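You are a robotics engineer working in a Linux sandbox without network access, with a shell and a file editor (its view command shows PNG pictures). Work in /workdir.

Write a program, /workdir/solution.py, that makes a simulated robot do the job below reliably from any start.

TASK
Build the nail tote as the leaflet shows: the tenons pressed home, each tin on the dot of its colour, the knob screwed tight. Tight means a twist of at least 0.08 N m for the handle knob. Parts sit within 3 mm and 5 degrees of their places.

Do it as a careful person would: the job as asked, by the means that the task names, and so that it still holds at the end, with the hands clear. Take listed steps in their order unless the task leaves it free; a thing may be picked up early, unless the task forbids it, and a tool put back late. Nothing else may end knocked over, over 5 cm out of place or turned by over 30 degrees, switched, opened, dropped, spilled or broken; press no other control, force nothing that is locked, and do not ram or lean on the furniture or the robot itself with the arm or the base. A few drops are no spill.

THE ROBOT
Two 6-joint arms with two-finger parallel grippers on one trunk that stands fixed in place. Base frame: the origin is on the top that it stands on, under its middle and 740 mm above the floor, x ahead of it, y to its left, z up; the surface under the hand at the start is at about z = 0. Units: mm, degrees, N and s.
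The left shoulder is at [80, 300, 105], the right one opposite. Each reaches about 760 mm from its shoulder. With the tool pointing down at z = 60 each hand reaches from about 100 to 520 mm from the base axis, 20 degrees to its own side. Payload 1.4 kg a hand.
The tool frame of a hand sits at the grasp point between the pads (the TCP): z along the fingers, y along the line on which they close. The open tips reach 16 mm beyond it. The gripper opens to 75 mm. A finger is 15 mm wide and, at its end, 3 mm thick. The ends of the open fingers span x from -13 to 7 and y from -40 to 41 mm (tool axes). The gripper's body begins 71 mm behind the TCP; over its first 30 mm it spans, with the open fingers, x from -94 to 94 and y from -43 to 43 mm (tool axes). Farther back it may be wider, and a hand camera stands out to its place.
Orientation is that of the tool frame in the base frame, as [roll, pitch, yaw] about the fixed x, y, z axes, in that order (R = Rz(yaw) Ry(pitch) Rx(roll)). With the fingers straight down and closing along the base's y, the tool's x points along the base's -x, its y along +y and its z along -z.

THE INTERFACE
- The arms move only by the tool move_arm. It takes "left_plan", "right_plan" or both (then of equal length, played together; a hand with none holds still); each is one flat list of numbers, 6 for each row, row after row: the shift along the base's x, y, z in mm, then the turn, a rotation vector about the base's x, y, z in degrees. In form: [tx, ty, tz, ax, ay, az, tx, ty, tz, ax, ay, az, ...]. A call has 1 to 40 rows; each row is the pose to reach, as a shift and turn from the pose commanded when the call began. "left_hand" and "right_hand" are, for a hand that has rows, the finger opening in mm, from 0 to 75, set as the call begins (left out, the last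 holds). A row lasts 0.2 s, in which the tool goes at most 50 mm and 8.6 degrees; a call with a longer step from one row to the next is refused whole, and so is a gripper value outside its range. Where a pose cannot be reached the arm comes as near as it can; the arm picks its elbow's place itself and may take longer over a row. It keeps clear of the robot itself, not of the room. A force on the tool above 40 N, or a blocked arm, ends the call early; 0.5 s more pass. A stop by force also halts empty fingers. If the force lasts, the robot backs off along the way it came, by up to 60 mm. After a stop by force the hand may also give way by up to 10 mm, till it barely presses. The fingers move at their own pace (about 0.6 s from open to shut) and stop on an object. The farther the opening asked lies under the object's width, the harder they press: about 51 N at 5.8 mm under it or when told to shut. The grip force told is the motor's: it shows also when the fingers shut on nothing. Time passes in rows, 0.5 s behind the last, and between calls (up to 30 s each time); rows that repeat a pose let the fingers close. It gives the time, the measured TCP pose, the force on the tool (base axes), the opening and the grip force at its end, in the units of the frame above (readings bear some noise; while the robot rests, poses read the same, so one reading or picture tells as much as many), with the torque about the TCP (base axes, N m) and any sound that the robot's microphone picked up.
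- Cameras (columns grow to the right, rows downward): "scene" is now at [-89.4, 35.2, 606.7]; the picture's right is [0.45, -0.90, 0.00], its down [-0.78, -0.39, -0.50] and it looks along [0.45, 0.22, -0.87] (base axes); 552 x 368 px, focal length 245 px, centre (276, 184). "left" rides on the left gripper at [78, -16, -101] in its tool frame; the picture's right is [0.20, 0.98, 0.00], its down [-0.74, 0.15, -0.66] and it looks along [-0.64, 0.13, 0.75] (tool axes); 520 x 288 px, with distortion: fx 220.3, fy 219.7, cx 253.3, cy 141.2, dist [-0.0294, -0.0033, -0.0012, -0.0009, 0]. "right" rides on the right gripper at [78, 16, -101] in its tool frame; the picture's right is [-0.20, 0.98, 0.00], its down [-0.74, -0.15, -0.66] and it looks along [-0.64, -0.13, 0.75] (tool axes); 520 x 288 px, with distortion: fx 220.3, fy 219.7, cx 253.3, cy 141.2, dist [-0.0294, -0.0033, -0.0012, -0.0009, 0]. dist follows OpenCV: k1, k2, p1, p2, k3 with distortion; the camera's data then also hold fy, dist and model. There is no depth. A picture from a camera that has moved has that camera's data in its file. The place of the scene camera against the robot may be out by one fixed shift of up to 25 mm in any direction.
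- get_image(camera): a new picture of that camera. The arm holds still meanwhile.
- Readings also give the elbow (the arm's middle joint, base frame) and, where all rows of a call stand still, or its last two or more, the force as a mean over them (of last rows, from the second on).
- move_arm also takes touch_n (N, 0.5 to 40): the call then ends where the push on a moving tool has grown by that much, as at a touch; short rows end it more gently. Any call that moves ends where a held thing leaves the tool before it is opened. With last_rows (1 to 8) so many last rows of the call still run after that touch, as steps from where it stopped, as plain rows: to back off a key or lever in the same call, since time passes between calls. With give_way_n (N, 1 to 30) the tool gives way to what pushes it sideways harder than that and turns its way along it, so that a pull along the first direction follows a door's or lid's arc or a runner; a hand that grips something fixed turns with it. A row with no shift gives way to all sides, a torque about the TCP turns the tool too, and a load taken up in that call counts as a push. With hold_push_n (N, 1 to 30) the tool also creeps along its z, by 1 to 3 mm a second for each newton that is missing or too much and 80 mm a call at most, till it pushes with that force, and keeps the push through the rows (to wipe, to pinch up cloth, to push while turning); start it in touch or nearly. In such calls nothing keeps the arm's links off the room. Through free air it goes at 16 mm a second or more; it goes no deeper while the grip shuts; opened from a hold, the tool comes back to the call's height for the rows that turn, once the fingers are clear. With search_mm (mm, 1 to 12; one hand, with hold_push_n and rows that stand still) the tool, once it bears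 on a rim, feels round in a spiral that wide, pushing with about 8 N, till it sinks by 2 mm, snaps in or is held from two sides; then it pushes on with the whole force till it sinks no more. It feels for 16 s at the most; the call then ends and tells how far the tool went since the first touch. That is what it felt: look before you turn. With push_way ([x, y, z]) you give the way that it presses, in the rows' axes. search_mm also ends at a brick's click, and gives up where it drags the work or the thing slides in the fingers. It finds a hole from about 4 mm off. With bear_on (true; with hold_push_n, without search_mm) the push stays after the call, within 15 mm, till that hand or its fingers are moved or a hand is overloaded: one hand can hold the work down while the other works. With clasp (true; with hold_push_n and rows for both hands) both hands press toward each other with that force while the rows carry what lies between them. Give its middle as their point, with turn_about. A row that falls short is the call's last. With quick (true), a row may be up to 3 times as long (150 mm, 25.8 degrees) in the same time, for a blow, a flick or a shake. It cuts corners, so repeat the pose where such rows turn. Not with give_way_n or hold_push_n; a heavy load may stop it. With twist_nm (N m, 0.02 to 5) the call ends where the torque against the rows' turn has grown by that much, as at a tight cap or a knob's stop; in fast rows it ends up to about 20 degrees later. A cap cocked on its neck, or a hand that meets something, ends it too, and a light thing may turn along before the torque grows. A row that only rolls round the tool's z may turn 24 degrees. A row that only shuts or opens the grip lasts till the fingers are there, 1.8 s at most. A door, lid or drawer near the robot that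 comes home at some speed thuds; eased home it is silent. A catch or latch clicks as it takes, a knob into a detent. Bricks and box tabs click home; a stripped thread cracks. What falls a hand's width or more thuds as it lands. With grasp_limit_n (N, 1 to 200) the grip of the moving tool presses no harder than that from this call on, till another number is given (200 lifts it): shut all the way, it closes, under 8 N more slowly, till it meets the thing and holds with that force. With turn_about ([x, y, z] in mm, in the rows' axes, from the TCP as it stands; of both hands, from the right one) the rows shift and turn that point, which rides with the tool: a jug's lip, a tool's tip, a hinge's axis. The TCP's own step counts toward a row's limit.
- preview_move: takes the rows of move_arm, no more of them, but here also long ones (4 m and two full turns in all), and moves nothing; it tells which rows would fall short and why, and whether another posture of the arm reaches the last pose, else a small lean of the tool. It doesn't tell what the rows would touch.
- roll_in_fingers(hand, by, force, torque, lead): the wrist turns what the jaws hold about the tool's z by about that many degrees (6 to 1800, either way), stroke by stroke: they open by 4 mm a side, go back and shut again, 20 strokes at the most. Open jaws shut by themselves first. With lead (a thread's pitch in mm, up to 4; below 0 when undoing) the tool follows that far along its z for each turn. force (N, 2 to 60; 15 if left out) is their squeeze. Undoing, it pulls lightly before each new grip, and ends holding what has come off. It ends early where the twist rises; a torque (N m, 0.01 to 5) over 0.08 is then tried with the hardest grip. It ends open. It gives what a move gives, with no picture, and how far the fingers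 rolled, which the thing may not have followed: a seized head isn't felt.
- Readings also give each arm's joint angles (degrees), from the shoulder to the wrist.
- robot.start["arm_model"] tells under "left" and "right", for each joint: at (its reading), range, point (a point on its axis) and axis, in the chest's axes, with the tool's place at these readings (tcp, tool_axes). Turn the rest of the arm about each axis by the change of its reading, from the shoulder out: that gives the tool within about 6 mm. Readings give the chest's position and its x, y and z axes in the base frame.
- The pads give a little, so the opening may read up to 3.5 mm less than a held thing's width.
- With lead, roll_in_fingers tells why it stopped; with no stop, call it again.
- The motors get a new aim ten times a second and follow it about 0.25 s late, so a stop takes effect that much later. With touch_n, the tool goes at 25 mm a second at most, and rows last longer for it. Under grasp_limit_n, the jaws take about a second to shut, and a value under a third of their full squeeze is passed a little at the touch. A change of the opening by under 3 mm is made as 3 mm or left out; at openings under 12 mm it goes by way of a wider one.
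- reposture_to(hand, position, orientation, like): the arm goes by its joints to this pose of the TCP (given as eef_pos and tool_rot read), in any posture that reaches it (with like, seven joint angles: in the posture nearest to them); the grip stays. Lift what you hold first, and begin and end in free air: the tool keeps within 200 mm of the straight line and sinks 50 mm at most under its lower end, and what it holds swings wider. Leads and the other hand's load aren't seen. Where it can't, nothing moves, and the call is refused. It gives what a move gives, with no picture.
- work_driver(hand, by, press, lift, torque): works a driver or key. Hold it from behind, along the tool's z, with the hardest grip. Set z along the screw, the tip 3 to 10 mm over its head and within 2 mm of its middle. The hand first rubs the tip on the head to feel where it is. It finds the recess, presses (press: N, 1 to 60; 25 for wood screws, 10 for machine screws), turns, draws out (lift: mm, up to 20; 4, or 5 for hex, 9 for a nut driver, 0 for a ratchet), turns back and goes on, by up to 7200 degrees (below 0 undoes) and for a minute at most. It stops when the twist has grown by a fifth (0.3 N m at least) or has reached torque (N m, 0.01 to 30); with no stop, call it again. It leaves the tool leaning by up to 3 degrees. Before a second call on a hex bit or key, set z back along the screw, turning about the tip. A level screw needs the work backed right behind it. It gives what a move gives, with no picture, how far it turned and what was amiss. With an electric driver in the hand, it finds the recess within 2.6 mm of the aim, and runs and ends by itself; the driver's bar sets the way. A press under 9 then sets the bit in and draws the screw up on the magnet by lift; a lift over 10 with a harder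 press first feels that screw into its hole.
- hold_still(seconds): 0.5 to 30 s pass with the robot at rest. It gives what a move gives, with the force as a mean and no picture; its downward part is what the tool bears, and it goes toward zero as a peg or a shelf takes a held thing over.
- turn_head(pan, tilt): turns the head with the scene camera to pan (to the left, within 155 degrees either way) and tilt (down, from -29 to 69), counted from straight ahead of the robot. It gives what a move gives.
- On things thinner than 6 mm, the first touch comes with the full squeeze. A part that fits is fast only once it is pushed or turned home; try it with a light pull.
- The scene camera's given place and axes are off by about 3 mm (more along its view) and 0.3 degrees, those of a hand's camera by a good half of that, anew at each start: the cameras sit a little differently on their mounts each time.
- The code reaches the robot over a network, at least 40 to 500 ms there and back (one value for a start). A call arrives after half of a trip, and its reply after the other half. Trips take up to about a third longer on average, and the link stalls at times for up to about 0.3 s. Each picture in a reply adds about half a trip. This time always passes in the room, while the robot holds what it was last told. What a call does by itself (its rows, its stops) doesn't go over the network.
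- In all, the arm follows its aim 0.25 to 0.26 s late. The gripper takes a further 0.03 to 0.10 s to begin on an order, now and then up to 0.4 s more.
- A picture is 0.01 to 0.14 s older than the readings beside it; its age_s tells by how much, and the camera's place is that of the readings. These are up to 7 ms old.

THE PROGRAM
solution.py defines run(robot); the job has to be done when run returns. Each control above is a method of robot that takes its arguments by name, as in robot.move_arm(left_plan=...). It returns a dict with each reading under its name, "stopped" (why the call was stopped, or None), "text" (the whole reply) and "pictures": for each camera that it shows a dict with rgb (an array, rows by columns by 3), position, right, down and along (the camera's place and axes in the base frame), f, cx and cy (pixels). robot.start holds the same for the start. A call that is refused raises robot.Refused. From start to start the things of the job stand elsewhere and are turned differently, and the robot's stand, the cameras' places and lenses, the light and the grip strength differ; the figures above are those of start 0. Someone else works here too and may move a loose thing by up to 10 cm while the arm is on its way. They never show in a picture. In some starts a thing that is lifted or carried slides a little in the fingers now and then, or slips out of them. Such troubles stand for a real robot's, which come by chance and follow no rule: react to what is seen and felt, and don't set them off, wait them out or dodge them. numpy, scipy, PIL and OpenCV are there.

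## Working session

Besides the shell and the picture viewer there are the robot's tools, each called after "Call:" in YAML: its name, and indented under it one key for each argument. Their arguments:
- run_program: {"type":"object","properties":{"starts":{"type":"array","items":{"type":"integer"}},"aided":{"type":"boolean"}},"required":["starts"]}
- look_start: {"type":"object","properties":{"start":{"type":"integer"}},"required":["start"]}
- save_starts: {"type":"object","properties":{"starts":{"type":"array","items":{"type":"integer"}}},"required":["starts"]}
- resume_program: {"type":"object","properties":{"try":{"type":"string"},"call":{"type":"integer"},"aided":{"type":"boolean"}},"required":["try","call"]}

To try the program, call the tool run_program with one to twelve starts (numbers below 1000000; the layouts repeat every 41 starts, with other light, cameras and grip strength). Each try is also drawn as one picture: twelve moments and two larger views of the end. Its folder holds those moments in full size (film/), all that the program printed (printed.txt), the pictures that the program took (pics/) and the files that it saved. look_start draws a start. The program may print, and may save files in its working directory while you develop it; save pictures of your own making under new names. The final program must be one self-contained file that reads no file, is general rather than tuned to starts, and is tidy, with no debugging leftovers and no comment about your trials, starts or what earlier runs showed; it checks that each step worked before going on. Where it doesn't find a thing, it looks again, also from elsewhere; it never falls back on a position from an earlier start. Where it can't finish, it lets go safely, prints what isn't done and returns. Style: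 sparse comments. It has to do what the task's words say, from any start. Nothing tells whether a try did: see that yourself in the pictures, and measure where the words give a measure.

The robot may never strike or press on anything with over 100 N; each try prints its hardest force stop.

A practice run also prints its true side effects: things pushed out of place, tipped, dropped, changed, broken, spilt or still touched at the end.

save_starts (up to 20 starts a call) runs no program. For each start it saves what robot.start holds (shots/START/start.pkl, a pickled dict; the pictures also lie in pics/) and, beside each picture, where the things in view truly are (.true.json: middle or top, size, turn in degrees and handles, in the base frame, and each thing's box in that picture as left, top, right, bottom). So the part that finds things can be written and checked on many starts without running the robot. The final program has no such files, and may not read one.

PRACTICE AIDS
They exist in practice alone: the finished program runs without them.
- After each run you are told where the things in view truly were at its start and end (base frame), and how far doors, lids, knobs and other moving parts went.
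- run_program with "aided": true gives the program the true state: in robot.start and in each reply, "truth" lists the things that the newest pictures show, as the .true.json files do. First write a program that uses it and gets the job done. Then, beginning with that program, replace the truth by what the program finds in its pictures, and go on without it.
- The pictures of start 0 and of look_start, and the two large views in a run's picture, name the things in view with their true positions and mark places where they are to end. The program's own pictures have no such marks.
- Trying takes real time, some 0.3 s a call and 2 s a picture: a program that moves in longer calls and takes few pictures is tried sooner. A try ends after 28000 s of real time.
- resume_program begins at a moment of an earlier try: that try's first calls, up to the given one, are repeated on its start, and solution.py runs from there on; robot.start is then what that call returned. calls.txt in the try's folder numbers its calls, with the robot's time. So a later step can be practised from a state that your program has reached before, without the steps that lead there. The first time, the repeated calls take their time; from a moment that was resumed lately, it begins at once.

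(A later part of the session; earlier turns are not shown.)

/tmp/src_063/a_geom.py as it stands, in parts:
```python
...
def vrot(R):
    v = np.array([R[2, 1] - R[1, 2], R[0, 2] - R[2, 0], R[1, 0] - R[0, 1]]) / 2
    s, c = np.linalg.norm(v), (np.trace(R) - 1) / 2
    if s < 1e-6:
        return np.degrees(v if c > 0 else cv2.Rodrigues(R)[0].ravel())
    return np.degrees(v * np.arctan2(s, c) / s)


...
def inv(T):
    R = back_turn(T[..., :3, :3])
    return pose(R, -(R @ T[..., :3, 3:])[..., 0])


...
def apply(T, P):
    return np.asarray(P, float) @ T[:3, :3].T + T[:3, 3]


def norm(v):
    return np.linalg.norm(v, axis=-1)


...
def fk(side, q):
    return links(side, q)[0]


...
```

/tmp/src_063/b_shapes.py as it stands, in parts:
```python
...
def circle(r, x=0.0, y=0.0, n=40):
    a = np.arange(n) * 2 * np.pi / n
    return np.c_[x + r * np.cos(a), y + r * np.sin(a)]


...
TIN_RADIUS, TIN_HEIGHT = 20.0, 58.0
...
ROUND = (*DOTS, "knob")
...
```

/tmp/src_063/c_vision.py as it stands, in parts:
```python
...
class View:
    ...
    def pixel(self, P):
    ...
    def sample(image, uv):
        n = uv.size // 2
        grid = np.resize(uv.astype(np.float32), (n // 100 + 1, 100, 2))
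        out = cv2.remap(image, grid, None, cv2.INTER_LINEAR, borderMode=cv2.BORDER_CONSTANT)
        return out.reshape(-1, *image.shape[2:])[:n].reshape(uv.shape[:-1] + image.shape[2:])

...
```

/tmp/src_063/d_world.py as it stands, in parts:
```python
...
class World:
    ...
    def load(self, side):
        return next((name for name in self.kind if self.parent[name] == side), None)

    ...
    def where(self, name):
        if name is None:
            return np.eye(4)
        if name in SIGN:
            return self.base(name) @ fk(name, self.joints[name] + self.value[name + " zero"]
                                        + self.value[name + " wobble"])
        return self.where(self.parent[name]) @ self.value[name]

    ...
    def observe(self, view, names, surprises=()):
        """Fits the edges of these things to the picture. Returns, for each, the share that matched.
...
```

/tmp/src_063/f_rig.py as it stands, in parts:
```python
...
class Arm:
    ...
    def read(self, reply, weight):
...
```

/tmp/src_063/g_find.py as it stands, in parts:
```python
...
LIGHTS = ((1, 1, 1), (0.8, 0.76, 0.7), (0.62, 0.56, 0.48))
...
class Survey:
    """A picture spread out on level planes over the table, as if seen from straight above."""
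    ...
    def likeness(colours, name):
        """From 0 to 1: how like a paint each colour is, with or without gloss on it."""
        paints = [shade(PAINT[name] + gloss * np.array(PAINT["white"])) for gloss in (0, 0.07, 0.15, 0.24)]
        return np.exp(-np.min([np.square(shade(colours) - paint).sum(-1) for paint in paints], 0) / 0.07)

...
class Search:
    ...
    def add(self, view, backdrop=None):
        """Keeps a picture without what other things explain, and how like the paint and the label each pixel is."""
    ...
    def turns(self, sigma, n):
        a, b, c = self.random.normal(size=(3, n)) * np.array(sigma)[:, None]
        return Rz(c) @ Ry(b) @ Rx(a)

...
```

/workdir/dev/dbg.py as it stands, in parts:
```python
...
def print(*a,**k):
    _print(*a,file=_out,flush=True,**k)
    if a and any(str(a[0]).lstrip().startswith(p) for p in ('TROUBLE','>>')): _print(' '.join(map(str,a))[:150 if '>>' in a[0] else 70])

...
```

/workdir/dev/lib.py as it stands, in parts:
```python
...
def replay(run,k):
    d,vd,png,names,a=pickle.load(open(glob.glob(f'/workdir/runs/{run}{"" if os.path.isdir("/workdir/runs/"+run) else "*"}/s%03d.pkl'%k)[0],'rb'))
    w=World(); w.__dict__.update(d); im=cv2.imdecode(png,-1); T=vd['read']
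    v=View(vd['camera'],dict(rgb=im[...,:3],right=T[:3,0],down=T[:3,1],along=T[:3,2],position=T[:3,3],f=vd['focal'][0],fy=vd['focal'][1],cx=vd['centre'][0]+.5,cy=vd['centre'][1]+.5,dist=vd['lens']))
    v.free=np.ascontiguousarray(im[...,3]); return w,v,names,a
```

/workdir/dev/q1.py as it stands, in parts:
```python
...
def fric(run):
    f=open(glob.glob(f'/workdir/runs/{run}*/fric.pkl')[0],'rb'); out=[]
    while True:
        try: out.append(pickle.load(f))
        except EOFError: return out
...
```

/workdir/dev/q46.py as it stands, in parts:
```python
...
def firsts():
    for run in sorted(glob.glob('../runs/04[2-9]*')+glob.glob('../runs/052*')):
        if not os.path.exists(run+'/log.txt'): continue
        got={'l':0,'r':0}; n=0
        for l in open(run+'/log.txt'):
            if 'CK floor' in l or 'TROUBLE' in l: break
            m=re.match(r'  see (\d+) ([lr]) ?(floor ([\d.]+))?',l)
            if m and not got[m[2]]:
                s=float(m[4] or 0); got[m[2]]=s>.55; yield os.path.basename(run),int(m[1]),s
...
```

```bash
cd /workdir/dev; sed -n 1,351p src/f_rig.py
```

```text
# ---------------------------------------------------------------- moving the arms

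class Trouble(Exception):
    """A step did not work."""


class Blocked(Trouble):
    """An arm finds no free way."""


class Refusal(Blocked):
    """The robot keeps an arm from a posture."""

    def __init__(self, side, posture):
        super().__init__(f"the {side} arm would meet the robot")
        self.posture = posture


class Lost(Trouble):
    """A thing is not where it was thought to be."""

    def __init__(self, name):
        super().__init__(f"the {name} is not where it was")
        self.name = name


class Dropped(Lost):
    """A thing has left the fingers."""


class Arm:
    """One arm's readings and its command. The joints stick: each trails its command by a band that grows with load."""

    STIFFNESS = np.array([80, 80, 80, 10, 10, 10]) * 1000 * np.radians(1) ** 2

    def __init__(self, side):
        self.side, self.command, self.friction, self.trail = side, None, np.ones(6), []

    def read(self, reply, weight):
        roll, pitch, yaw = reply[self.side + "_tool_rot"]
        self.pose = pose(Rz(yaw) @ Ry(pitch) @ Rx(roll), reply[self.side + "_eef_pos"])
        self.q = ik(self.side, self.pose)
        self.opening = float(reply[self.side + "_gripper_width"])
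        self.force, self.torque = (np.array(reply[f"{self.side}_ft_{k}"], float) for k in ("force", "torque"))
        self.bias = weight * jacobian(self.side, self.q)[2] / self.STIFFNESS
        if self.command is None:
            self.command = self.pose

    @property
    def aim(self):
        return ik(self.side, self.command)

    @property
    def lag(self):
        return self.aim - self.q - self.bias

    def band(self, q):
        return self.friction * ([0.45, 0.32, 0.42, 0.83, 0.85, 0.95] + abs(burden(self.side, q)) * [0, 0.13, 0.13, 0.4, 0.5, 0])

    def lead(self, path):
        """Joint commands that draw the joints along this path in spite of their friction."""
        at, aim, out = self.q.copy(), self.aim, []
        for q in path:
            moves = abs(q - at) > 0.1
            aim = np.where(moves, q + self.bias + self.band(q) * np.sign(q - at), aim)
            at = np.where(moves, q, at)
            out.append(aim)
        return out

    def learn(self, way):
        """Adapts to the lag of the joints that have just been moving the given way."""
        miss = np.clip(self.lag * way / self.band(self.q) - 1, -0.6, 0.6) * abs(way)
        self.friction = np.clip(self.friction + 0.07 * miss, 0.6, 1.6)


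class Rig:
    """The robot as the job uses it: poses are true ones, as far as the filter knows them."""

    def __init__(self, robot):
        self.robot, self.world = robot, World()
        self.arms, self.yielding, self.anchored, self.snaps = {side: Arm(side) for side in SIGN}, False, False, 0
        self.take(robot.start)

    def take(self, reply):
        self.reply = self.listen(reply)
        for side, arm in self.arms.items():
            arm.read(reply, WEIGHT.get(self.world.kind.get(self.world.load(side)), 0.2))
            self.world.arm_moved(side, arm.q, arm.lag, arm.opening)
        return reply

    def listen(self, reply):
        self.snaps += "snap" in reply["text"]
        return reply

    def view(self, camera, picture=None, masked=True):
        view = View(camera, picture or self.listen(self.robot.get_image(camera=camera))["pictures"][camera])
        if camera in SIGN and camera not in self.world.mount:
            self.world.mount[camera] = inv(self.arms[camera].pose) @ view.read
        if masked:
            back = inv(self.world.eye(view))
            for side in SIGN:
                for hull in gripper_hulls(self.arms[side].opening):
                    view.mask(apply(back @ self.world.where(side), hull))
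                if side != camera:
                    for ball in Room.arm_balls(self.world, side):
                        if ball[3] > 10:
                            view.mask(apply(back, ball[:3]) + np.c_[circle(ball[3], n=10), np.zeros(10)])
        return view

    def send(self, side, aims, opening=None, exact=True, **options):
        """Plays joint commands as rows, 40 to a call; unless exact, they may fall short. Returns the last reply."""
        arm, poses = self.arms[side], []
        last = arm.command
        for q in aims:
            T = fk(side, np.clip(q, LIMITS[:, 0] + 0.7, LIMITS[:, 1] - 0.7))
            step = offset(inv(last) @ T)
            n = int(max(norm(step[:3]) / 46, norm(step[3:]) / 8)) + 1
            poses += [blend(last, T, (k + 1) / n) for k in range(n)]
            last = T
        while poses:
            n = next((k for k, T in enumerate(poses[:40]) if norm(vrot(T[:3, :3] @ arm.command[:3, :3].T)) > 150), 40)
            chunk, poses = self.vet(side, poses[:n]) if exact else poses[:n], poses[n:]
            hand = {} if opening is None else {side + "_hand": float(opening)}
            reply = self.take(self.robot.move_arm(**self.rows(side, chunk), **hand, **options))
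            arm.command, stop, short = chunk[-1], reply["stopped"], "out of reach" in reply["text"]
            if stop or short:
                self.anchor()
                chunk = chunk[:np.argmin([norm(offset(inv(T) @ arm.pose)) for T in chunk])]
            arm.trail = arm.trail[-100:] + chunk
            load = self.world.load(side)
            if load and arm.opening < 2.5:
                raise Dropped(load)
            if short and exact:
                raise Refusal(side, arm.q)
            if stop and "torque grew" not in stop:
                raise Trouble(stop)
        return reply

    def rows(self, side, poses):
        start = self.arms[side].command
        rows = [np.r_[T[:3, 3] - start[:3, 3], vrot(T[:3, :3] @ start[:3, :3].T)] for T in poses]
        return {side + "_plan": np.ravel(rows).tolist()}

    def vet(self, side, poses):
        """Checks rows that come near the robot itself. An idle other arm makes way for them."""
        gaps = Room(self.world, side).apart(ik(side, np.array(poses))).min(0)
        if gaps.min() > 25:
            return poses
        if gaps.min() < min(gaps[0], 6 - Room.BERTH) and self.make_way(side):
            return self.vet(side, poses)
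        rows, text = self.preview(side, poses)
        if not rows:
            return poses
        print("  !! preview", text[:200])  #D
        if rows[-1] == len(rows) < len(poses):
            step = offset(inv(self.arms[side].command) @ poses[len(rows)])
            if norm(step[:3]) < 49 and norm(step[3:]) < 8.5:
                return poses[len(rows):]
        if "other arm" in text and self.make_way(side):
            return self.vet(side, poses)
        raise Refusal(side, ik(side, poses[rows[0] - 1]))

    def preview(self, side, poses):
        """The numbers of the rows that would fall short, and the robot's words."""
        text = self.robot.preview_move(**self.rows(side, poses))["text"]
        short = re.search(r"fall short: row ([\d, ]+)", text)
        return [int(row) for row in re.findall(r"\d+", short[1] if short else "")], text

    def leeway(self, side, stages):
        """How far (15 mm at most) the robot lets the tool stray from the first stage, reached through the others."""
        Q = [self.reading_for(side, T) for T in stages[::-1]]
        poses = list(fk(side, np.r_[np.linspace(self.arms[side].aim, Q[0], 7)[1:], Q[1:]]))
        probes = [shift(*r * way) @ poses[-1] for r in range(3, 16, 3) for way in np.r_[-np.eye(3), np.eye(2, 3)]]
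        rows = [row - len(poses) - 1 for row in self.preview(side, poses + probes)[0] if row > 5]
        return min(rows, default=len(probes)) // 5 * 3

    def shun(self, side, q):
        """Keeps later plans off a refused posture, and off the place where it came nearest to the robot's body."""
        world, body = self.world, self.world.body[side]
        world.shunned[side].append(q)
        points, radii = Room.balls(side, np.eye(4), hand_balls(side, world.opening[side]), q)
        probes = points[:, None] + np.eye(4, 3, -1)
        gaps = np.minimum((norm(probes[:, :, None] - body[:, :3]) - body[:, 3]).min(-1), mount_gaps(probes))
        i = (gaps[:, 0] - radii).argmin()
        if gaps[i, 0] - radii[i] < 18:
            world.body[side] = np.r_[body, [[*(points[i] + unit(gaps[i, 0] - gaps[i, 1:]) * (radii[i] + 12)), 16]]]

    def make_way(self, side):
        other = OTHER[side]
        if self.yielding or self.busy(other) or self.parked(other):
            return False
        print("  make way", other)  #D
        self.yielding = True
        try:
            self.go(other, PARKED[other])
        finally:
            self.yielding = False
        return True

    def busy(self, side):
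        return self.reply[side + "_grip_force"] > 10 and self.arms[side].opening > 2.5

    def parked(self, side):
        return norm(self.miss(side, PARKED[side])) < 30

    def anchor(self):
        """Sets the commands of both arms afresh where they stand."""
        self.anchored = True
        for side, arm in self.arms.items():
            arm.command = arm.pose
            try:
                self.take(self.robot.reposture_to(hand=side, position=list(self.reply[side + "_eef_pos"]),
                                                  orientation=list(self.reply[side + "_tool_rot"]),
                                                  like=list(self.reply[side + "_joint angles"])))
            except self.robot.Refused:
                print("  !! anchor refused", side)  #D
                self.anchored = False

    def reading_for(self, side, T):
        arm, world = self.arms[side], self.world
        back = inv(world.base(side))
        q = arm.q + ik(side, back @ T) - ik(side, back @ world.where(side))
        return q - sag(side, q) + sag(side, arm.q)

    def follow(self, side, path, opening=None, **options):
        arm = self.arms[side]
        before = ([arm.q] + list(path))[max(0, len(path) - 3)]
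        try:
            reply = self.send(side, arm.lead(path), opening, **options)
        except Refusal as refusal:
            self.shun(side, refusal.posture)
            self.retrace(side)
            raise
        arm.learn(np.sign(path[-1] - before) * (abs(path[-1] - before) > 0.5))
        return reply

    @staticmethod
    def easing(rows):
        """Shares of the way, row by row, for a move that starts and ends gently."""
        n = int(np.ceil(rows)) + (2 if rows > 1 else 0)
        speed = np.minimum(np.minimum(np.arange(n) + 1, n - np.arange(n) - 0.5) / 2.2, 1)
        return np.cumsum(speed) / speed.sum()

    def line(self, side, T, pace=25.0, opening=None, **options):
        """Takes the tool to pose T, as far as the joints allow; the hand, or what it holds, goes straight."""
        load = self.world.load(side)
        held = self.world.value[load] if load else np.eye(4)
        start = self.world.where(side)
        step = offset(inv(start) @ T)
        shares = self.easing(max(norm(step[:3]) / pace, norm(step[3:]) / (pace / 5), 0.1))
        path = [self.reading_for(side, blend(start @ held, T @ held, t) @ inv(held)) for t in shares]
        path = list(itertools.takewhile(lambda q: abs(q - q.clip(*LIMITS.T)).max() < 5, path))
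        return self.follow(side, path or [self.arms[side].q], opening, **options)

    def go(self, side, T, opening=None, without=(), pace=36.0):
        """Takes the tool to pose T, round whatever is in the way."""
        width = max(opening or 0, self.arms[side].opening)
        room, alone = Room(self.world, side, width, without), Room(self.world, side, width, (OTHER[side], *without))
        start, goal = room.joints(self.world.where(side)), room.joints(T)
        if room.slack(goal) < 0 or room.gaps(goal[None])[2] < min(alone.gaps(goal[None])[:3].min(), 12):
            raise Blocked(f"the {side} arm cannot stand there")
        path, spare = room.route(start, goal)
        if spare < 0:
            raise Blocked(f"the {side} arm finds no way")
        tools = fk(side, path)
        steps = np.array([offset(inv(a) @ b) for a, b in zip(tools, tools[1:])])
        rows = np.r_[0, np.cumsum(np.maximum(norm(steps[:, :3]), 5.5 * norm(steps[:, 3:])) / pace + 1e-4)]
        timed = np.array([np.interp(self.easing(rows[-1]) * rows[-1], rows, q) for q in path.T]).T
        self.follow(side, [self.reading_for(side, room.base @ fk(side, q)) for q in timed], opening)
        if not self.anchored:
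            self.anchor()
        self.ensure_free(side)

    def retrace(self, side, rows=0):
        """Takes an arm back through its last commands, by so many rows and until it is clear of the robot's body."""
        arm = self.arms[side]
        room, way = Room(self.world, side), arm.trail[::-1]
        clear = [k for k, T in enumerate(way) if k >= rows and room.apart(ik(side, T))[0] > 12]
        if clear and clear[0]:
            print("  retrace", side, clear[0])  #D
            self.send(side, [ik(side, T) for T in way[:clear[0] + 1]], exact=False)
            arm.trail = way[clear[0]:][::-1]

    def ensure_free(self, side):
        """Backs off if an arm is held up where the air should be free."""
        arm = self.arms[side]
        if (abs(arm.lag) - arm.band(arm.q) > [2, 2, 2, 5, 5, 5]).any():
            self.world.shunned[side].append(arm.q)
            self.retrace(side, 6)
            raise Blocked(f"the {side} arm is held up")

    def lever(self, side, point):
        """The Jacobian for a point that rides with the tool."""
        arm = self.arms[side]
        J = jacobian(side, arm.q)
        J[:3] += np.radians(np.cross(J[3:].T, arm.pose[:3, :3] @ point)).T
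        return J

    def press(self, side, force, point=(0, 0, 0), rows=4):
        """Builds up a force at a point of the tool, by letting each joint's command run ahead."""
        arm = self.arms[side]
        lag = self.lever(side, point)[:3].T @ force / Arm.STIFFNESS
        goal = arm.q + arm.bias + lag + arm.band(arm.q) * np.tanh(lag)
        return self.send(side, [arm.aim + (goal - arm.aim) * min(1, (k + 1) / rows) for k in range(rows + 1)])

    def guide(self, side, poses, forces, point):
        """Takes the tool through poses, row by row, while a point of it pushes with the given forces."""
        J = self.lever(side, point)[:3]
        aims = self.arms[side].lead([self.reading_for(side, T) for T in poses])
        return self.send(side, [aim + J.T @ force / Arm.STIFFNESS for aim, force in zip(aims, forces)])

    def relax(self, side):
        arm = self.arms[side]
        self.send(side, [arm.aim + (arm.q + arm.bias - arm.aim) * t for t in (0.5, 1)])

    def miss(self, side, T, point=(0, 0, 0)):
        """How far a point of the tool, and the tool's turn, are from where they would be at pose T."""
        now = self.world.where(side)
        return np.r_[apply(T, point) - apply(now, point), vrot(T[:3, :3] @ now[:3, :3].T)]

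    def settle(self, side, T, within=0.7, point=(0, 0, 0), weights=(1, 1, 0.4, 1, 1, 1), tries=5):
        """Closes the last millimetre, with as few joints as will do."""
        arm, weights = self.arms[side], np.array(weights, float)
        for _ in range(tries):
            miss = self.miss(side, T, point) * weights
            if norm(miss) < within:
                return True
            J = self.lever(side, point) * weights[:, None]
            best = (np.inf, None)
            for free in itertools.product((False, True), repeat=6):
                free = np.array(free)
                step = np.zeros(6)
                step[free] = np.linalg.lstsq(J[:, free], miss, rcond=None)[0]
                cost = norm(J @ step - miss) ** 2 + (0.13 * norm(J.T[free])) @ (0.13 * norm(J.T[free]))
                best = min(best, (cost, step), key=lambda b: b[0])
            step, band = best[1], arm.band(arm.q)
            way = np.sign(step)
            lag = arm.lag * way
            ahead = np.where(lag > 0.3 * band, np.clip(lag, 0.7 * lag + 0.3 * band, 1.6 * band + 1.2), band)
            ahead += np.minimum(0.85 * abs(step), 3) + World.PLAY * (1 - np.tanh(3 * lag))
            try:
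                self.send(side, [np.where(step == 0, arm.aim, arm.q + arm.bias + way * ahead)] * 2)
            except Refusal:
                break
        return norm(self.miss(side, T, point) * weights) < within

    def grip(self, side, opening, **options):
        self.send(side, [self.arms[side].aim] * 4, opening, **options)
        return self.arms[side].opening
```

```bash
cd /workdir; awk '/CK knob/,0' runs/064_start77/log.txt | cut -c1-200 | head -32; cat > dev/q90.py <<'E'
import glob,re,pickle,numpy as np
from lib import *
rows=[]
for f in sorted(glob.glob('../runs/06[04]_*/fric.pkl')):
    log=open(f[:-8]+'log.txt').read(); R=[int(x) for x in re.findall(r'stopped in row (\d+) \(right hand\): the torque',log)]
    S=[l.split() for l in log.split('\n') if l.startswith('  stroke')]
    h=open(f,'rb'); turns=[]
    while 1:
        try: side,q0,aims,aim,q,st,load,a,b,force=pickle.load(h)
        except Exception: break
        if a=='stroke': turns.append(np.degrees(0)+norm(vrot(fk(side,q)[:3,:3]@fk(side,q0)[:3,:3].T)))
    T=turns[1::2]
    if len(T)!=len(S): continue
    it=iter(R); print(f[8:-9],'sum %.0f'%sum(T),*['%s:%.0f(r%d)'%(s[1],t,next(it)) for s,t in zip(S,T) if s[3]=='True'])
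E
cd dev; python3 q90.py
```

```text
== CK knob call 1126 pic 336 t 2273.4
  make way left
  see 337 r floor 0.67 side1 0.60 cross2 0.75 knob 0.35
  TROUBLE the knob is not where it was 337 [('fit_knob', 2681), ('start_knob', 2689), ('pick', 2072), ('take', 2038)]
>> LOST knob None t 2285.5 [453.3 -15.7   0.1   0.    0.   -0. ]
  see 338 s floor 0.71 long 0.61 side1 0.76 side2 0.72 cross1 0.66 cross2 0.68 end1 0.70 end2 0.76 rod 0.54 white 0.58 black 0.61 orange 0.71 red 0.65 yellow 0.66 blue 0.66 tote 0.67
  see 339 s floor 0.72 long 0.60 side1 0.75 side2 0.72 cross1 0.64 cross2 0.67 end1 0.70 end2 0.77 rod 0.55 white 0.58 black 0.59 orange 0.72 red 0.66 yellow 0.65 blue 0.67 tote 0.67
  see 340 r floor 0.58 side1 0.58 cross1 0.44 cross2 0.18 end2 0.46 white 0.15 tote 0.49
  see 341 r knob 0.69
  hunt knob right 341 1.24 0.69 5.0 [453.9 -15.2   0.3  -2.1 -13.6  43.3]
  see 342 l 
  see 343 l knob 0.35
  hunt knob left 343 1.18 0.35 3.2 [453.6 -16.6   2.6 -41.4   1.8 169.6]
>> found knob [449.6 -18.7   9.2] tilt 28 t 2340
  aside knob right 12.5 [   3.5    0.    19.5    0.  -170.     0. ] [ 240. -160.    0.    0.    0.   30.]
  see 344 r knob 0.46
  see 345 r knob 0.40
  pick knob right [  5.6  -1.5 -23.3] [1.4 1.1 1.7] [-1.9 -1.2  0.9] 12.5
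  grip right 0 26.4 51.1
  see 346 r floor 0.76 side1 0.44 side2 0.67 cross2 0.49 end1 0.58 rod 0.19 blue 0.38 knob 0.47 tote 0.63
  put knob [-2.1 -1.3  5.7 -0.2  0.5 -0.2]
  grip right 37.0 37.2 0.0
  see 347 r floor 0.72 side2 0.67 end1 0.53 knob 0.71 tote 0.66
  see 348 r floor 0.62 side2 0.73 end1 0.57 blue 0.31 knob 0.64 tote 0.62
  see 349 r floor 0.65 side2 0.66 end1 0.57 knob 0.60 tote 0.63
  pick knob right [  0.6  -0.2 -21.9] [0.  2.1 0.7] [-0.2  0.7  0.9] 23.1
  grip right 0 26.4 51.2
  see 350 r floor 0.56 side1 0.36 side2 0.70 cross2 0.54 end1 0.52 rod 0.20 yellow 0.36 blue 0.53 knob 0.78 tote 0.54
  lean [0. 0. 0.] 8.0
  see 351 r floor 0.61 long 0.59 side1 0.46 side2 0.67 cross1 0.66 cross2 0.59 end1 0.45 end2 0.58 rod 0.43 white 0.54 red 0.59 yellow 0.54 blue 0.53 knob 0.71 tote 0.55
  !! t=2397  ['heard: thud']
  grip right 37.0 37.2 0.1
060_start101 sum 2158 18:8(r7) 19:11(r7)
060_start271 sum 0
060_start302 sum 0
060_start64 sum 2092 17:37(r11) 18:22(r11)
060_start65 sum 2058 17:13(r7) 18:14(r7)
060_start67 sum 2144 17:98(r18) 18:3(r18) 19:18(r6)
060_start68 sum 2171 16:113(r20) 18:9(r20)
060_start69 sum 2063 2:39(r11) 17:96(r11) 18:4(r18) 19:22(r18)
060_start70 sum 0
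060_start86 sum 2148 17:88(r17) 18:8(r17) 19:16(r7)
060_start93 sum 2058 10:74(r15) 17:61(r15) 18:5(r13) 19:5(r13)
060_start95 sum 2034 16:118(r26) 17:5(r26) 18:7(r7)
064_start72 sum 2154 17:86(r16) 18:3(r16) 19:21(r6)
064_start77 sum 0
064_start81 sum 2138 17:88(r17) 18:25(r17) 19:15(r9)
064_start84 sum 2052 15:67(r14) 17:44(r14) 18:5(r11) 19:24(r11)
064_start85 sum 2052 17:13(r7) 18:4(r7)
064_start87 sum 2110 17:77(r23) 18:3(r23) 19:5(r6)
064_start88 sum 2074 17:6(r7) 18:21(r7)
064_start89 sum 2272 17:117(r21) 18:6(r21) 19:111(r7)
064_start90 sum 2053 17:27(r8) 18:6(r8) 19:5(r6)
064_start91 sum 1465 10:91(r26) 11:88(r26) 12:94(r17)
064_start92 sum 2135 16:73(r14) 17:41(r14) 18:108(r11)
064_start94 sum 2088 1:56(r13) 18:4(r13) 19:5(r6)
```

```bash
cd /workdir; cat > dev/q91.py <<'E'
import glob,re,numpy as np
np.set_printoptions(precision=1,suppress=True)
names='white black orange red yellow blue'.split(); first={n:[] for n in names}; seqs=[]
for f in sorted(glob.glob('runs/05[5-9]_*/log.txt')+glob.glob('runs/06*/log.txt')):
    L=open(f).read().split('\n'); M=[];picked=[]
    for l in L:
        if l.startswith('  tins '): M.append(np.array([[float(x) for x in m.split()] for m in re.findall(r'\[([^]]*)\]',l)])); picked.append(set())
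        if l.startswith('  pick') and M and l.split()[1] in names: picked[-1].add(l.split()[1])
    if not M: continue
    for i,n in enumerate(names):
        first[n].append(M[0][i]); s=[M[0][i]]+[M[k+1][i] for k in range(len(M)-1) if n in picked[k]]
        if len(s)>1: seqs.append((n,f[5:-8],s))
for n in names: A=np.array(first[n]); print(n,'first',np.median(A,0),A.std(0),len(A)); B=np.array([s[1] for m,_,s in seqs if m==n]); print('   reset',len(B),B.mean(0),B.std(0)) if len(B) else 0
for n,f,s in seqs:
    if len(s)>2: print(n,f,*s)
E
python3 dev/q91.py; cd dev; sed -n 1,150p src/g_find.py | sed -n 1,125p
```

```text
white first [-0.4 -0.6] [1.3 1.1] 38
   reset 18 [ 0.9 -0.3] [1.2 0.9]
black first [-0.4 -0.2] [0.8 1. ] 38
   reset 9 [-0.2 -0.6] [0.7 0.7]
orange first [ 0.2 -0.5] [1.3 0.6] 38
   reset 9 [-0.  -0.3] [0.7 0.6]
red first [-0.9 -0.4] [0.8 1.1] 38
   reset 13 [ 0.2 -0.6] [0.8 0.6]
yellow first [-0.4 -0.3] [0.5 0.7] 38
   reset 3 [0.4 0.5] [0.5 0.2]
blue first [0.2 0.3] [0.6 0.6] 38
   reset 3 [0.4 1.3] [0.5 0.8]
white 055_start63 [2.6 1.8] [3.  1.3] [-2.3 -2.6] [1.1 1.9]
white 060_start67 [-1.3 -1.4] [ 0.3 -1.8] [0.9 0.3]
white 064_start77 [-2.2 -2.4] [ 3.2 -1.2] [1.3 3.3] [2.2 0.7] [1.7 0.7] [-0.3 -0.2]
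blue 064_start77 [1.6 1.5] [0.5 2. ] [-0.6  3. ] [1.3 1.9] [2.1 1.2] [1.7 0.6] [0.4 0.7]
white 064_start85 [-2.7 -4. ] [-0.8 -1.9] [0.7 0.7]
white 064_start91 [-1.2 -1.2] [3.  0.4] [-3.3 -1.9] [2.7 2.8] [-0.1  1. ]
white 064_start94 [-0.4 -2. ] [ 2.1 -0.9] [1.4 0.8]
# ---------------------------------------------------------------- finding things

# Red, green and blue as shares of the bare table's, which takes out the light's colour and strength.
PAINT = {"red": (1.12, 0.49, 0.57), "yellow": (1.33, 1.25, 0.52), "blue": (0.39, 0.67, 1.28),
         "orange": (1.31, 0.86, 0.54), "white": (1.39, 1.58, 1.98), "black": (0.37, 0.41, 0.54),
         "knob": (1.08, 0.52, 0.63), "side": (0.26, 0.42, 0.41), "end": (0.5, 0.45, 0.47), "slot": (0.5, 0.5, 0.5)}
BEECH, LABEL = (1.12, 1.08, 1.05), (1.3, 1.5, 1.85)
LIGHTS = ((1, 1, 1), (0.8, 0.76, 0.7), (0.62, 0.56, 0.48))


def paint_of(name):
    return PAINT.get(name.split()[0], None if name == "floor" else BEECH) or (1.15, 1.15, 1.15)


def shade(ratio):
    return np.log(ratio) @ np.array([[0.14, 1, 0.5], [0.14, -1, 0.5], [0.14, 0, -1]], np.float32)


class Survey:
    """A picture spread out on level planes over the table, as if seen from straight above."""

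    STEP = 2.5
    GRID = np.stack(np.meshgrid(np.arange(-120, 720, STEP), np.arange(-480, 520, STEP), indexing="ij"), -1)

    def __init__(self, world, view):
        self.world, self.view, self.eye = world, view, world.eye(view)
        self.bare = 1.0
        colours, seen = self.level(0)
        seen &= (abs(self.GRID - [250, -30]) < [330, 330]).all(-1)
        if view.camera not in world.tone:
            world.tone[view.camera] = np.median(colours[seen], 0)
        tone = world.tone[view.camera]
        seen &= norm(shade(colours / tone)) < 0.22
        self.bare = np.median(colours[seen], 0) if seen.sum() > 50 else tone

    def level(self, height):
        P = apply(inv(self.eye), np.dstack([self.GRID, np.full(self.GRID.shape[:2], height)]))
        uv = self.view.pixel(P)
        seen = (self.view.sample(self.view.free, uv) > 0) & (P[..., 2] > 30) & (norm(P) < 4 * (self.eye[2, 3] - height))
        return (self.view.sample(self.view.rgb, uv).astype(np.float32) + 8) / self.bare, seen

    @staticmethod
    def likeness(colours, name):
        """From 0 to 1: how like a paint each colour is, with or without gloss on it."""
        paints = [shade(PAINT[name] + gloss * np.array(PAINT["white"])) for gloss in (0, 0.07, 0.15, 0.24)]
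        return np.exp(-np.min([np.square(shade(colours) - paint).sum(-1) for paint in paints], 0) / 0.07)

    def stencil(self, size, yaw, *patches):
        """A square of the plane with these outlines, turned by yaw, filled with their values."""
        n = int(size / 2 / self.STEP)
        image = np.zeros((2 * n + 1, 2 * n + 1, np.size(patches[0][1])), np.float32)
        for loop, value in patches:
            corners = (loop @ Rz(yaw)[:2, :2].T / self.STEP + n)[:, ::-1]
            cv2.fillPoly(image, [np.round(corners * 16).astype(np.int32)], np.atleast_1d(value).tolist(), shift=4)
        return image

    def best(self, scores, yaws, height):
        k, *cell = np.unravel_index(np.argmax(scores), np.shape(scores))
        return pose(Rz(yaws[k]), [*self.GRID[tuple(cell)], height]), scores[k][tuple(cell)]

    def floor(self):
        """The best place for the floor's pattern of dots and slots, and how well it matches."""
        colours, seen = self.level(FLOOR_TOP)
        image = (shade(colours) * seen[..., None]).astype(np.float32)
        image = (image - cv2.GaussianBlur(image, (0, 0), 6)) * seen[..., None]
        marks = [(circle(11, *at), shade(PAINT[name])) for name, at in DOTS.items()]
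        marks += [(slot, shade(PAINT["slot"])) for slot in SLOTS]
        yaws, scores = np.arange(-180, 180, 5), []
        for yaw in yaws:
            inside = self.stencil(260, yaw, (rectangle(225, 120), 1))
            pattern = cv2.GaussianBlur(self.stencil(260, yaw, *marks), (0, 0), 1.2)
            pattern = (pattern - cv2.GaussianBlur(pattern, (0, 0), 6)) * inside
            match = sum(cv2.filter2D(image[..., k], -1, pattern[..., k]) for k in range(3))
            energy = cv2.filter2D(np.square(image).sum(-1), -1, inside)
            scores.append(match / np.sqrt((np.maximum(energy, 0) + 5) * np.square(pattern).sum()))
        return self.best(scores, yaws, FLOOR_TOP)

    def racks(self):
        """The best place for the two green sides in their rack, and how well it matches."""
        colours, seen = self.level(44)
        green = (self.likeness(colours, "side") * seen).astype(np.float32)
        yaws, scores = np.arange(-20, 21, 4), []
        for yaw in yaws:
            pattern = self.stencil(340, yaw, (rectangle(110, 270, 46), -1), (rectangle(76, 230, 46), 1))
            scores.append(cv2.filter2D(green, -1, pattern) / (pattern > 0).sum())
        return self.best(scores, yaws, 0)

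    def hidden(self, name):
        top = apply(self.world.where(name), [[0, 0, SHAPES[self.world.kind[name]].box[1, 2]]])
        return any(solid.hides(apply(inv(T), self.eye[:3, 3]), apply(inv(T), top))[0] for _, solid, T in self.world.solids())

    def shows(self, name):
        """Whether the top of a tin or of the knob has its colour where it is thought to be."""
        radius, height = (9, 14) if name == "knob" else (14, TIN_HEIGHT - 7)
        top = np.c_[np.r_[circle(radius, n=12), circle(radius / 2, n=6)], np.full(18, height)]
        uv = self.view.pixel(apply(inv(self.eye) @ self.world.where(name), top))
        uv = uv[self.view.sample(self.view.free, uv) > 0]
        return len(uv) < 4 or self.likeness((self.view.sample(self.view.rgb, uv) + 8.0) / self.bare, name).mean() > 0.25

    def round_thing(self, name):
        """The best place for a tin's lid or the knob: a disc of its colour, in the open, with an edge all round."""
        radius, height = (14, 12) if name == "knob" else (TIN_RADIUS, TIN_HEIGHT)
        colours, seen = self.level(height)
        seen &= (self.GRID[..., 0] < 610) & (abs(self.GRID[..., 1]) < 440)
        seen &= norm(self.GRID - self.eye[:2, 3]) < 1.8 * (self.eye[2, 3] - height)
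        disc = self.stencil(60, 0, (circle(radius - 5), 1))
        score = cv2.filter2D((self.likeness(colours, name) * seen).astype(np.float32), -1, disc / disc.sum())
        rim = []
        for way in circle(1, n=16):
            inner, outer = (np.roll(shade(colours), tuple(-np.round(way * r / self.STEP).astype(int)), (0, 1))
                            for r in (radius - 5, radius + 4))
            rim.append(np.minimum(norm(inner - outer) / 0.25, 1))
        score *= np.mean(rim, 0) ** 2
        solids = [(solid, inv(T)) for other, solid, T in self.world.solids() if other != name]
        while score.max() > 0.1:
            T, match = self.best([score], [0], 0)
            top = T[None, :3, 3] + [0, 0, height]
            if not any(solid.hides(apply(back, self.eye[:3, 3]), apply(back, top))[0]
                       or solid.distance(apply(back, top * [1, 1, 0.5]))[0] < radius - 8 for solid, back in solids):
                return T, match
            score[norm(self.GRID - T[:2, 3]) < 10] = 0
        return np.eye(4), 0.0


class Ground:
```

```bash
cd /workdir/dev; python3 - <<'E'
import cv2,numpy as np
A=[cv2.imread(f'../runs/064_start77/o{k}') for k in ('337_r.jpg','162_l.jpg')]
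cv2.imwrite('/tmp/a.jpg',np.hstack([cv2.resize(a,None,fx=.75,fy=.75) for a in A]))
E
cat dry.py | head -70
```

```text
"""ideal robot, no vision: checks the flow and the planning"""
import q8,lib,sys,traceback
from q8 import *
from scipy.spatial.transform import Rotation as Rot
LOG=[]
lib.print=lambda *a,**k: LOG.append(' '.join(map(str,a))); lib.NPIC=[0]; lib.traceback=traceback; lib.gather=lib.report=lambda *a: None
class Ideal:
    class Refused(Exception): pass
    def __init__(s,job,start):
        s.job=job; s.start=start; s.d=dict(start,stopped=None,text=''); s.cmd={k:job.rig.arms[k].pose for k in SIGN}; s.q={k:job.rig.arms[k].q for k in SIGN}; s.rows=0
    def move_arm(s,**kw):
        d=dict(s.d,text='snap' if sys._getframe(2).f_code.co_name=='press' else '',stopped='the torque grew' if 'twist_nm' in kw else None)
        for n in SIGN:
            if n+'_plan' in kw:
                rows=np.array(kw[n+'_plan']).reshape(-1,6); assert len(rows)<=40; arm=s.job.rig.arms[n]
                st=np.diff(np.r_[np.zeros((1,6)),rows][:,:3],axis=0); assert norm(st).max()<=50
                for r in rows:
                    T=pose(rotv(r[3:])@s.cmd[n][:3,:3],s.cmd[n][:3,3]+r[:3]); a=ik(n,T)-arm.bias; b=arm.band(s.q[n])/arm.friction; s.q[n]=np.clip(s.q[n],a-b,a+b)
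                s.cmd[n]=T; T=fk(n,s.q[n]); d['clock']+=.2*len(rows)+.7
                d[n+'_eef_pos']=list(T[:3,3]); d[n+'_tool_rot']=list(Rot.from_matrix(T[:3,:3]).as_euler('xyz',degrees=True))
                if n+'_hand' in kw: d[n+'_gripper_width']=kw[n+'_hand'] or s.job.plans[n].grasp.width-1; d[n+'_grip_force']=0 if kw[n+'_hand'] else 50
        s.d=d; return d
    def reposture_to(s,hand,**k): s.cmd[hand]=fk(hand,s.q[hand]); return dict(s.d,stopped=None,text='')
    def preview_move(s,**k): LOG.append('preview'); return dict(text='')
    def turn_head(s,**k): return s.d
def dry(n):
    j,w=layout(n,False); j.rig.robot=Ideal(j,j.rig.robot.start); j.view=None
    j.look=lambda cam,*loose: {k:1 for k in w.kind}
    j.look_both=lambda side: None
    return j,w
class S:
    def __init__(s,*a): pass
    def shows(s,n): return True
    def hidden(s,n): return False
lib.Survey=S
Build.knob_gap=lambda s: 8
if __name__=='__main__':
  for n in map(int,sys.argv[1:]):
    j,w=dry(n); LOG.clear(); t0=time.time()
    try:
        j.park('left'); j.park('right')
        for tag,step in list(j.steps())[1:]:
            LOG.append('== '+tag); j.attempt(step)
        j.park('left'); j.park('right')
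    except Exception as e: print('   FAIL',tag,repr(e),[(t.name,t.lineno) for t in traceback.extract_tb(e.__traceback__)][-5:])
    print(n,'t=%.0f cpu %.0f'%(j.rig.reply['clock'],time.time()-t0),'picks',sum('pick' in l for l in LOG),'previews',LOG.count('preview'),*[l[:200] for l in LOG if 'TROUBLE' in l],flush=True)
```

View /tmp/a.jpg

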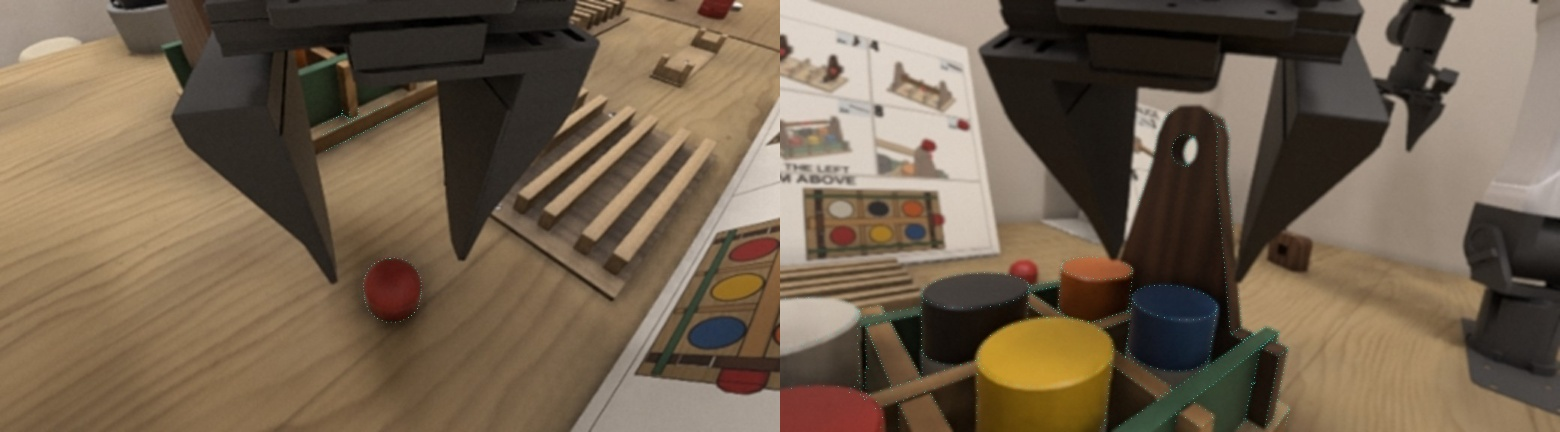

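```bash
cd /workdir/dev; grep -n "def replay" -A14 lib.py; cat > q92.py <<'E'
from lib import *
import re
for f in sorted(glob.glob('../runs/055_*/log.txt')+glob.glob('../runs/06[014]_*/log.txt')):
    L=open(f).read().split('\n'); run=f[8:-8]
    for i,l in enumerate(L):
        m=re.match(r"  TROUBLE the (\w+) is not where it was (\d+) .*\('take', \d+\)\]",l)
        if not m or m[1] not in ROUND or not L[i-1].startswith('  see'): continue
        name,k=m[1],int(m[2]); sh=re.search(name+r' ([\d.]+)',L[i-1]); was=[x for x in L[i+1:i+3] if 'LOST' in x]; fd=[x for x in L[i:i+80] if x.startswith('>> found '+name)]
        if not was or not fd: continue
        a=np.array(re.search(r'\[([^]]*)\]',was[0])[1].split(),float)[:2]; b=np.array(re.search(r'\[([^]]*)\]',fd[0])[1].split(),float)[:2]
        try:
            w,v,names,*_=replay(run,k); w.observe(v,names); S=Survey(w,v)
        except Exception as e: print(run,k,repr(e)); continue
        radius, height = (9, 14) if name == "knob" else (14, TIN_HEIGHT - 7)
        top = np.c_[np.r_[circle(radius, n=12), circle(radius / 2, n=6)], np.full(18, height)]
        uv = v.pixel(apply(inv(S.eye) @ w.where(name), top)); uv = uv[v.sample(v.free, uv) > 0]
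        c=(v.sample(v.rgb, uv) + 8.0) / S.bare
        print(run,k,name,'share',sh and sh[1],'moved %.0f'%norm(a-b),len(uv),*['%.2f'%S.likeness(c/li,name).mean() for li in LIGHTS],np.median(c,0).round(2))
E
OMP_NUM_THREADS=1 timeout 200 python3 q92.py
```

```text
34:def replay(run,k):
35-    d,vd,png,names,a=pickle.load(open(glob.glob(f'/workdir/runs/{run}{"" if os.path.isdir("/workdir/runs/"+run) else "*"}/s%03d.pkl'%k)[0],'rb'))
36-    w=World(); w.__dict__.update(d); im=cv2.imdecode(png,-1); T=vd['read']
37-    v=View(vd['camera'],dict(rgb=im[...,:3],right=T[:3,0],down=T[:3,1],along=T[:3,2],position=T[:3,3],f=vd['focal'][0],fy=vd['focal'][1],cx=vd['centre'][0]+.5,cy=vd['centre'][1]+.5,dist=vd['lens']))
38-    v.free=np.ascontiguousarray(im[...,3]); return w,v,names,a
055_start42 110 orange share 0.14 moved 88 18 0.03 0.03 0.04 [0.62 0.62 0.63]
055_start46 89 white share 0.01 moved 96 18 0.09 0.41 0.83 [0.95 0.95 0.92]
055_start50 135 orange share None moved 70 18 0.05 0.01 0.01 [0.94 0.93 0.94]
055_start60 129 blue share 0.03 moved 90 18 0.00 0.00 0.01 [0.89 0.87 0.87]
060_start67 137 blue share None moved 53 18 0.00 0.00 0.01 [1.   1.01 0.99]
060_start86 126 red share 0.00 moved 94 18 0.02 0.00 0.00 [1.1  1.13 1.15]
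060_start93 154 blue share None moved 74 18 0.00 0.00 0.01 [0.99 0.99 0.99]
060_start95 91 white share None moved 60 18 0.02 0.16 0.54 [0.74 0.71 0.69]
064_start77 162 blue share 0.24 moved 1 18 0.21 0.54 0.69 [0.2  0.32 0.61]
064_start77 185 blue share 0.24 moved 1 18 0.19 0.53 0.72 [0.21 0.33 0.61]
064_start77 207 blue share 0.26 moved 1 18 0.20 0.53 0.71 [0.2  0.32 0.61]
064_start77 248 blue share 0.24 moved 0 18 0.22 0.57 0.73 [0.21 0.33 0.62]
064_start77 271 blue share 0.24 moved 1 18 0.22 0.56 0.71 [0.2  0.32 0.6 ]
064_start77 337 knob share 0.35 moved 5 18 0.24 0.58 0.83 [0.58 0.28 0.31]
064_start81 121 red share 0.05 moved 80 18 0.01 0.02 0.03 [0.67 0.66 0.68]
064_start84 149 yellow share None moved 98 18 0.03 0.01 0.00 [0.96 0.96 0.94]
064_start88 114 white share 0.05 moved 76 18 0.17 0.60 0.94 [1.03 1.03 1.05]
```

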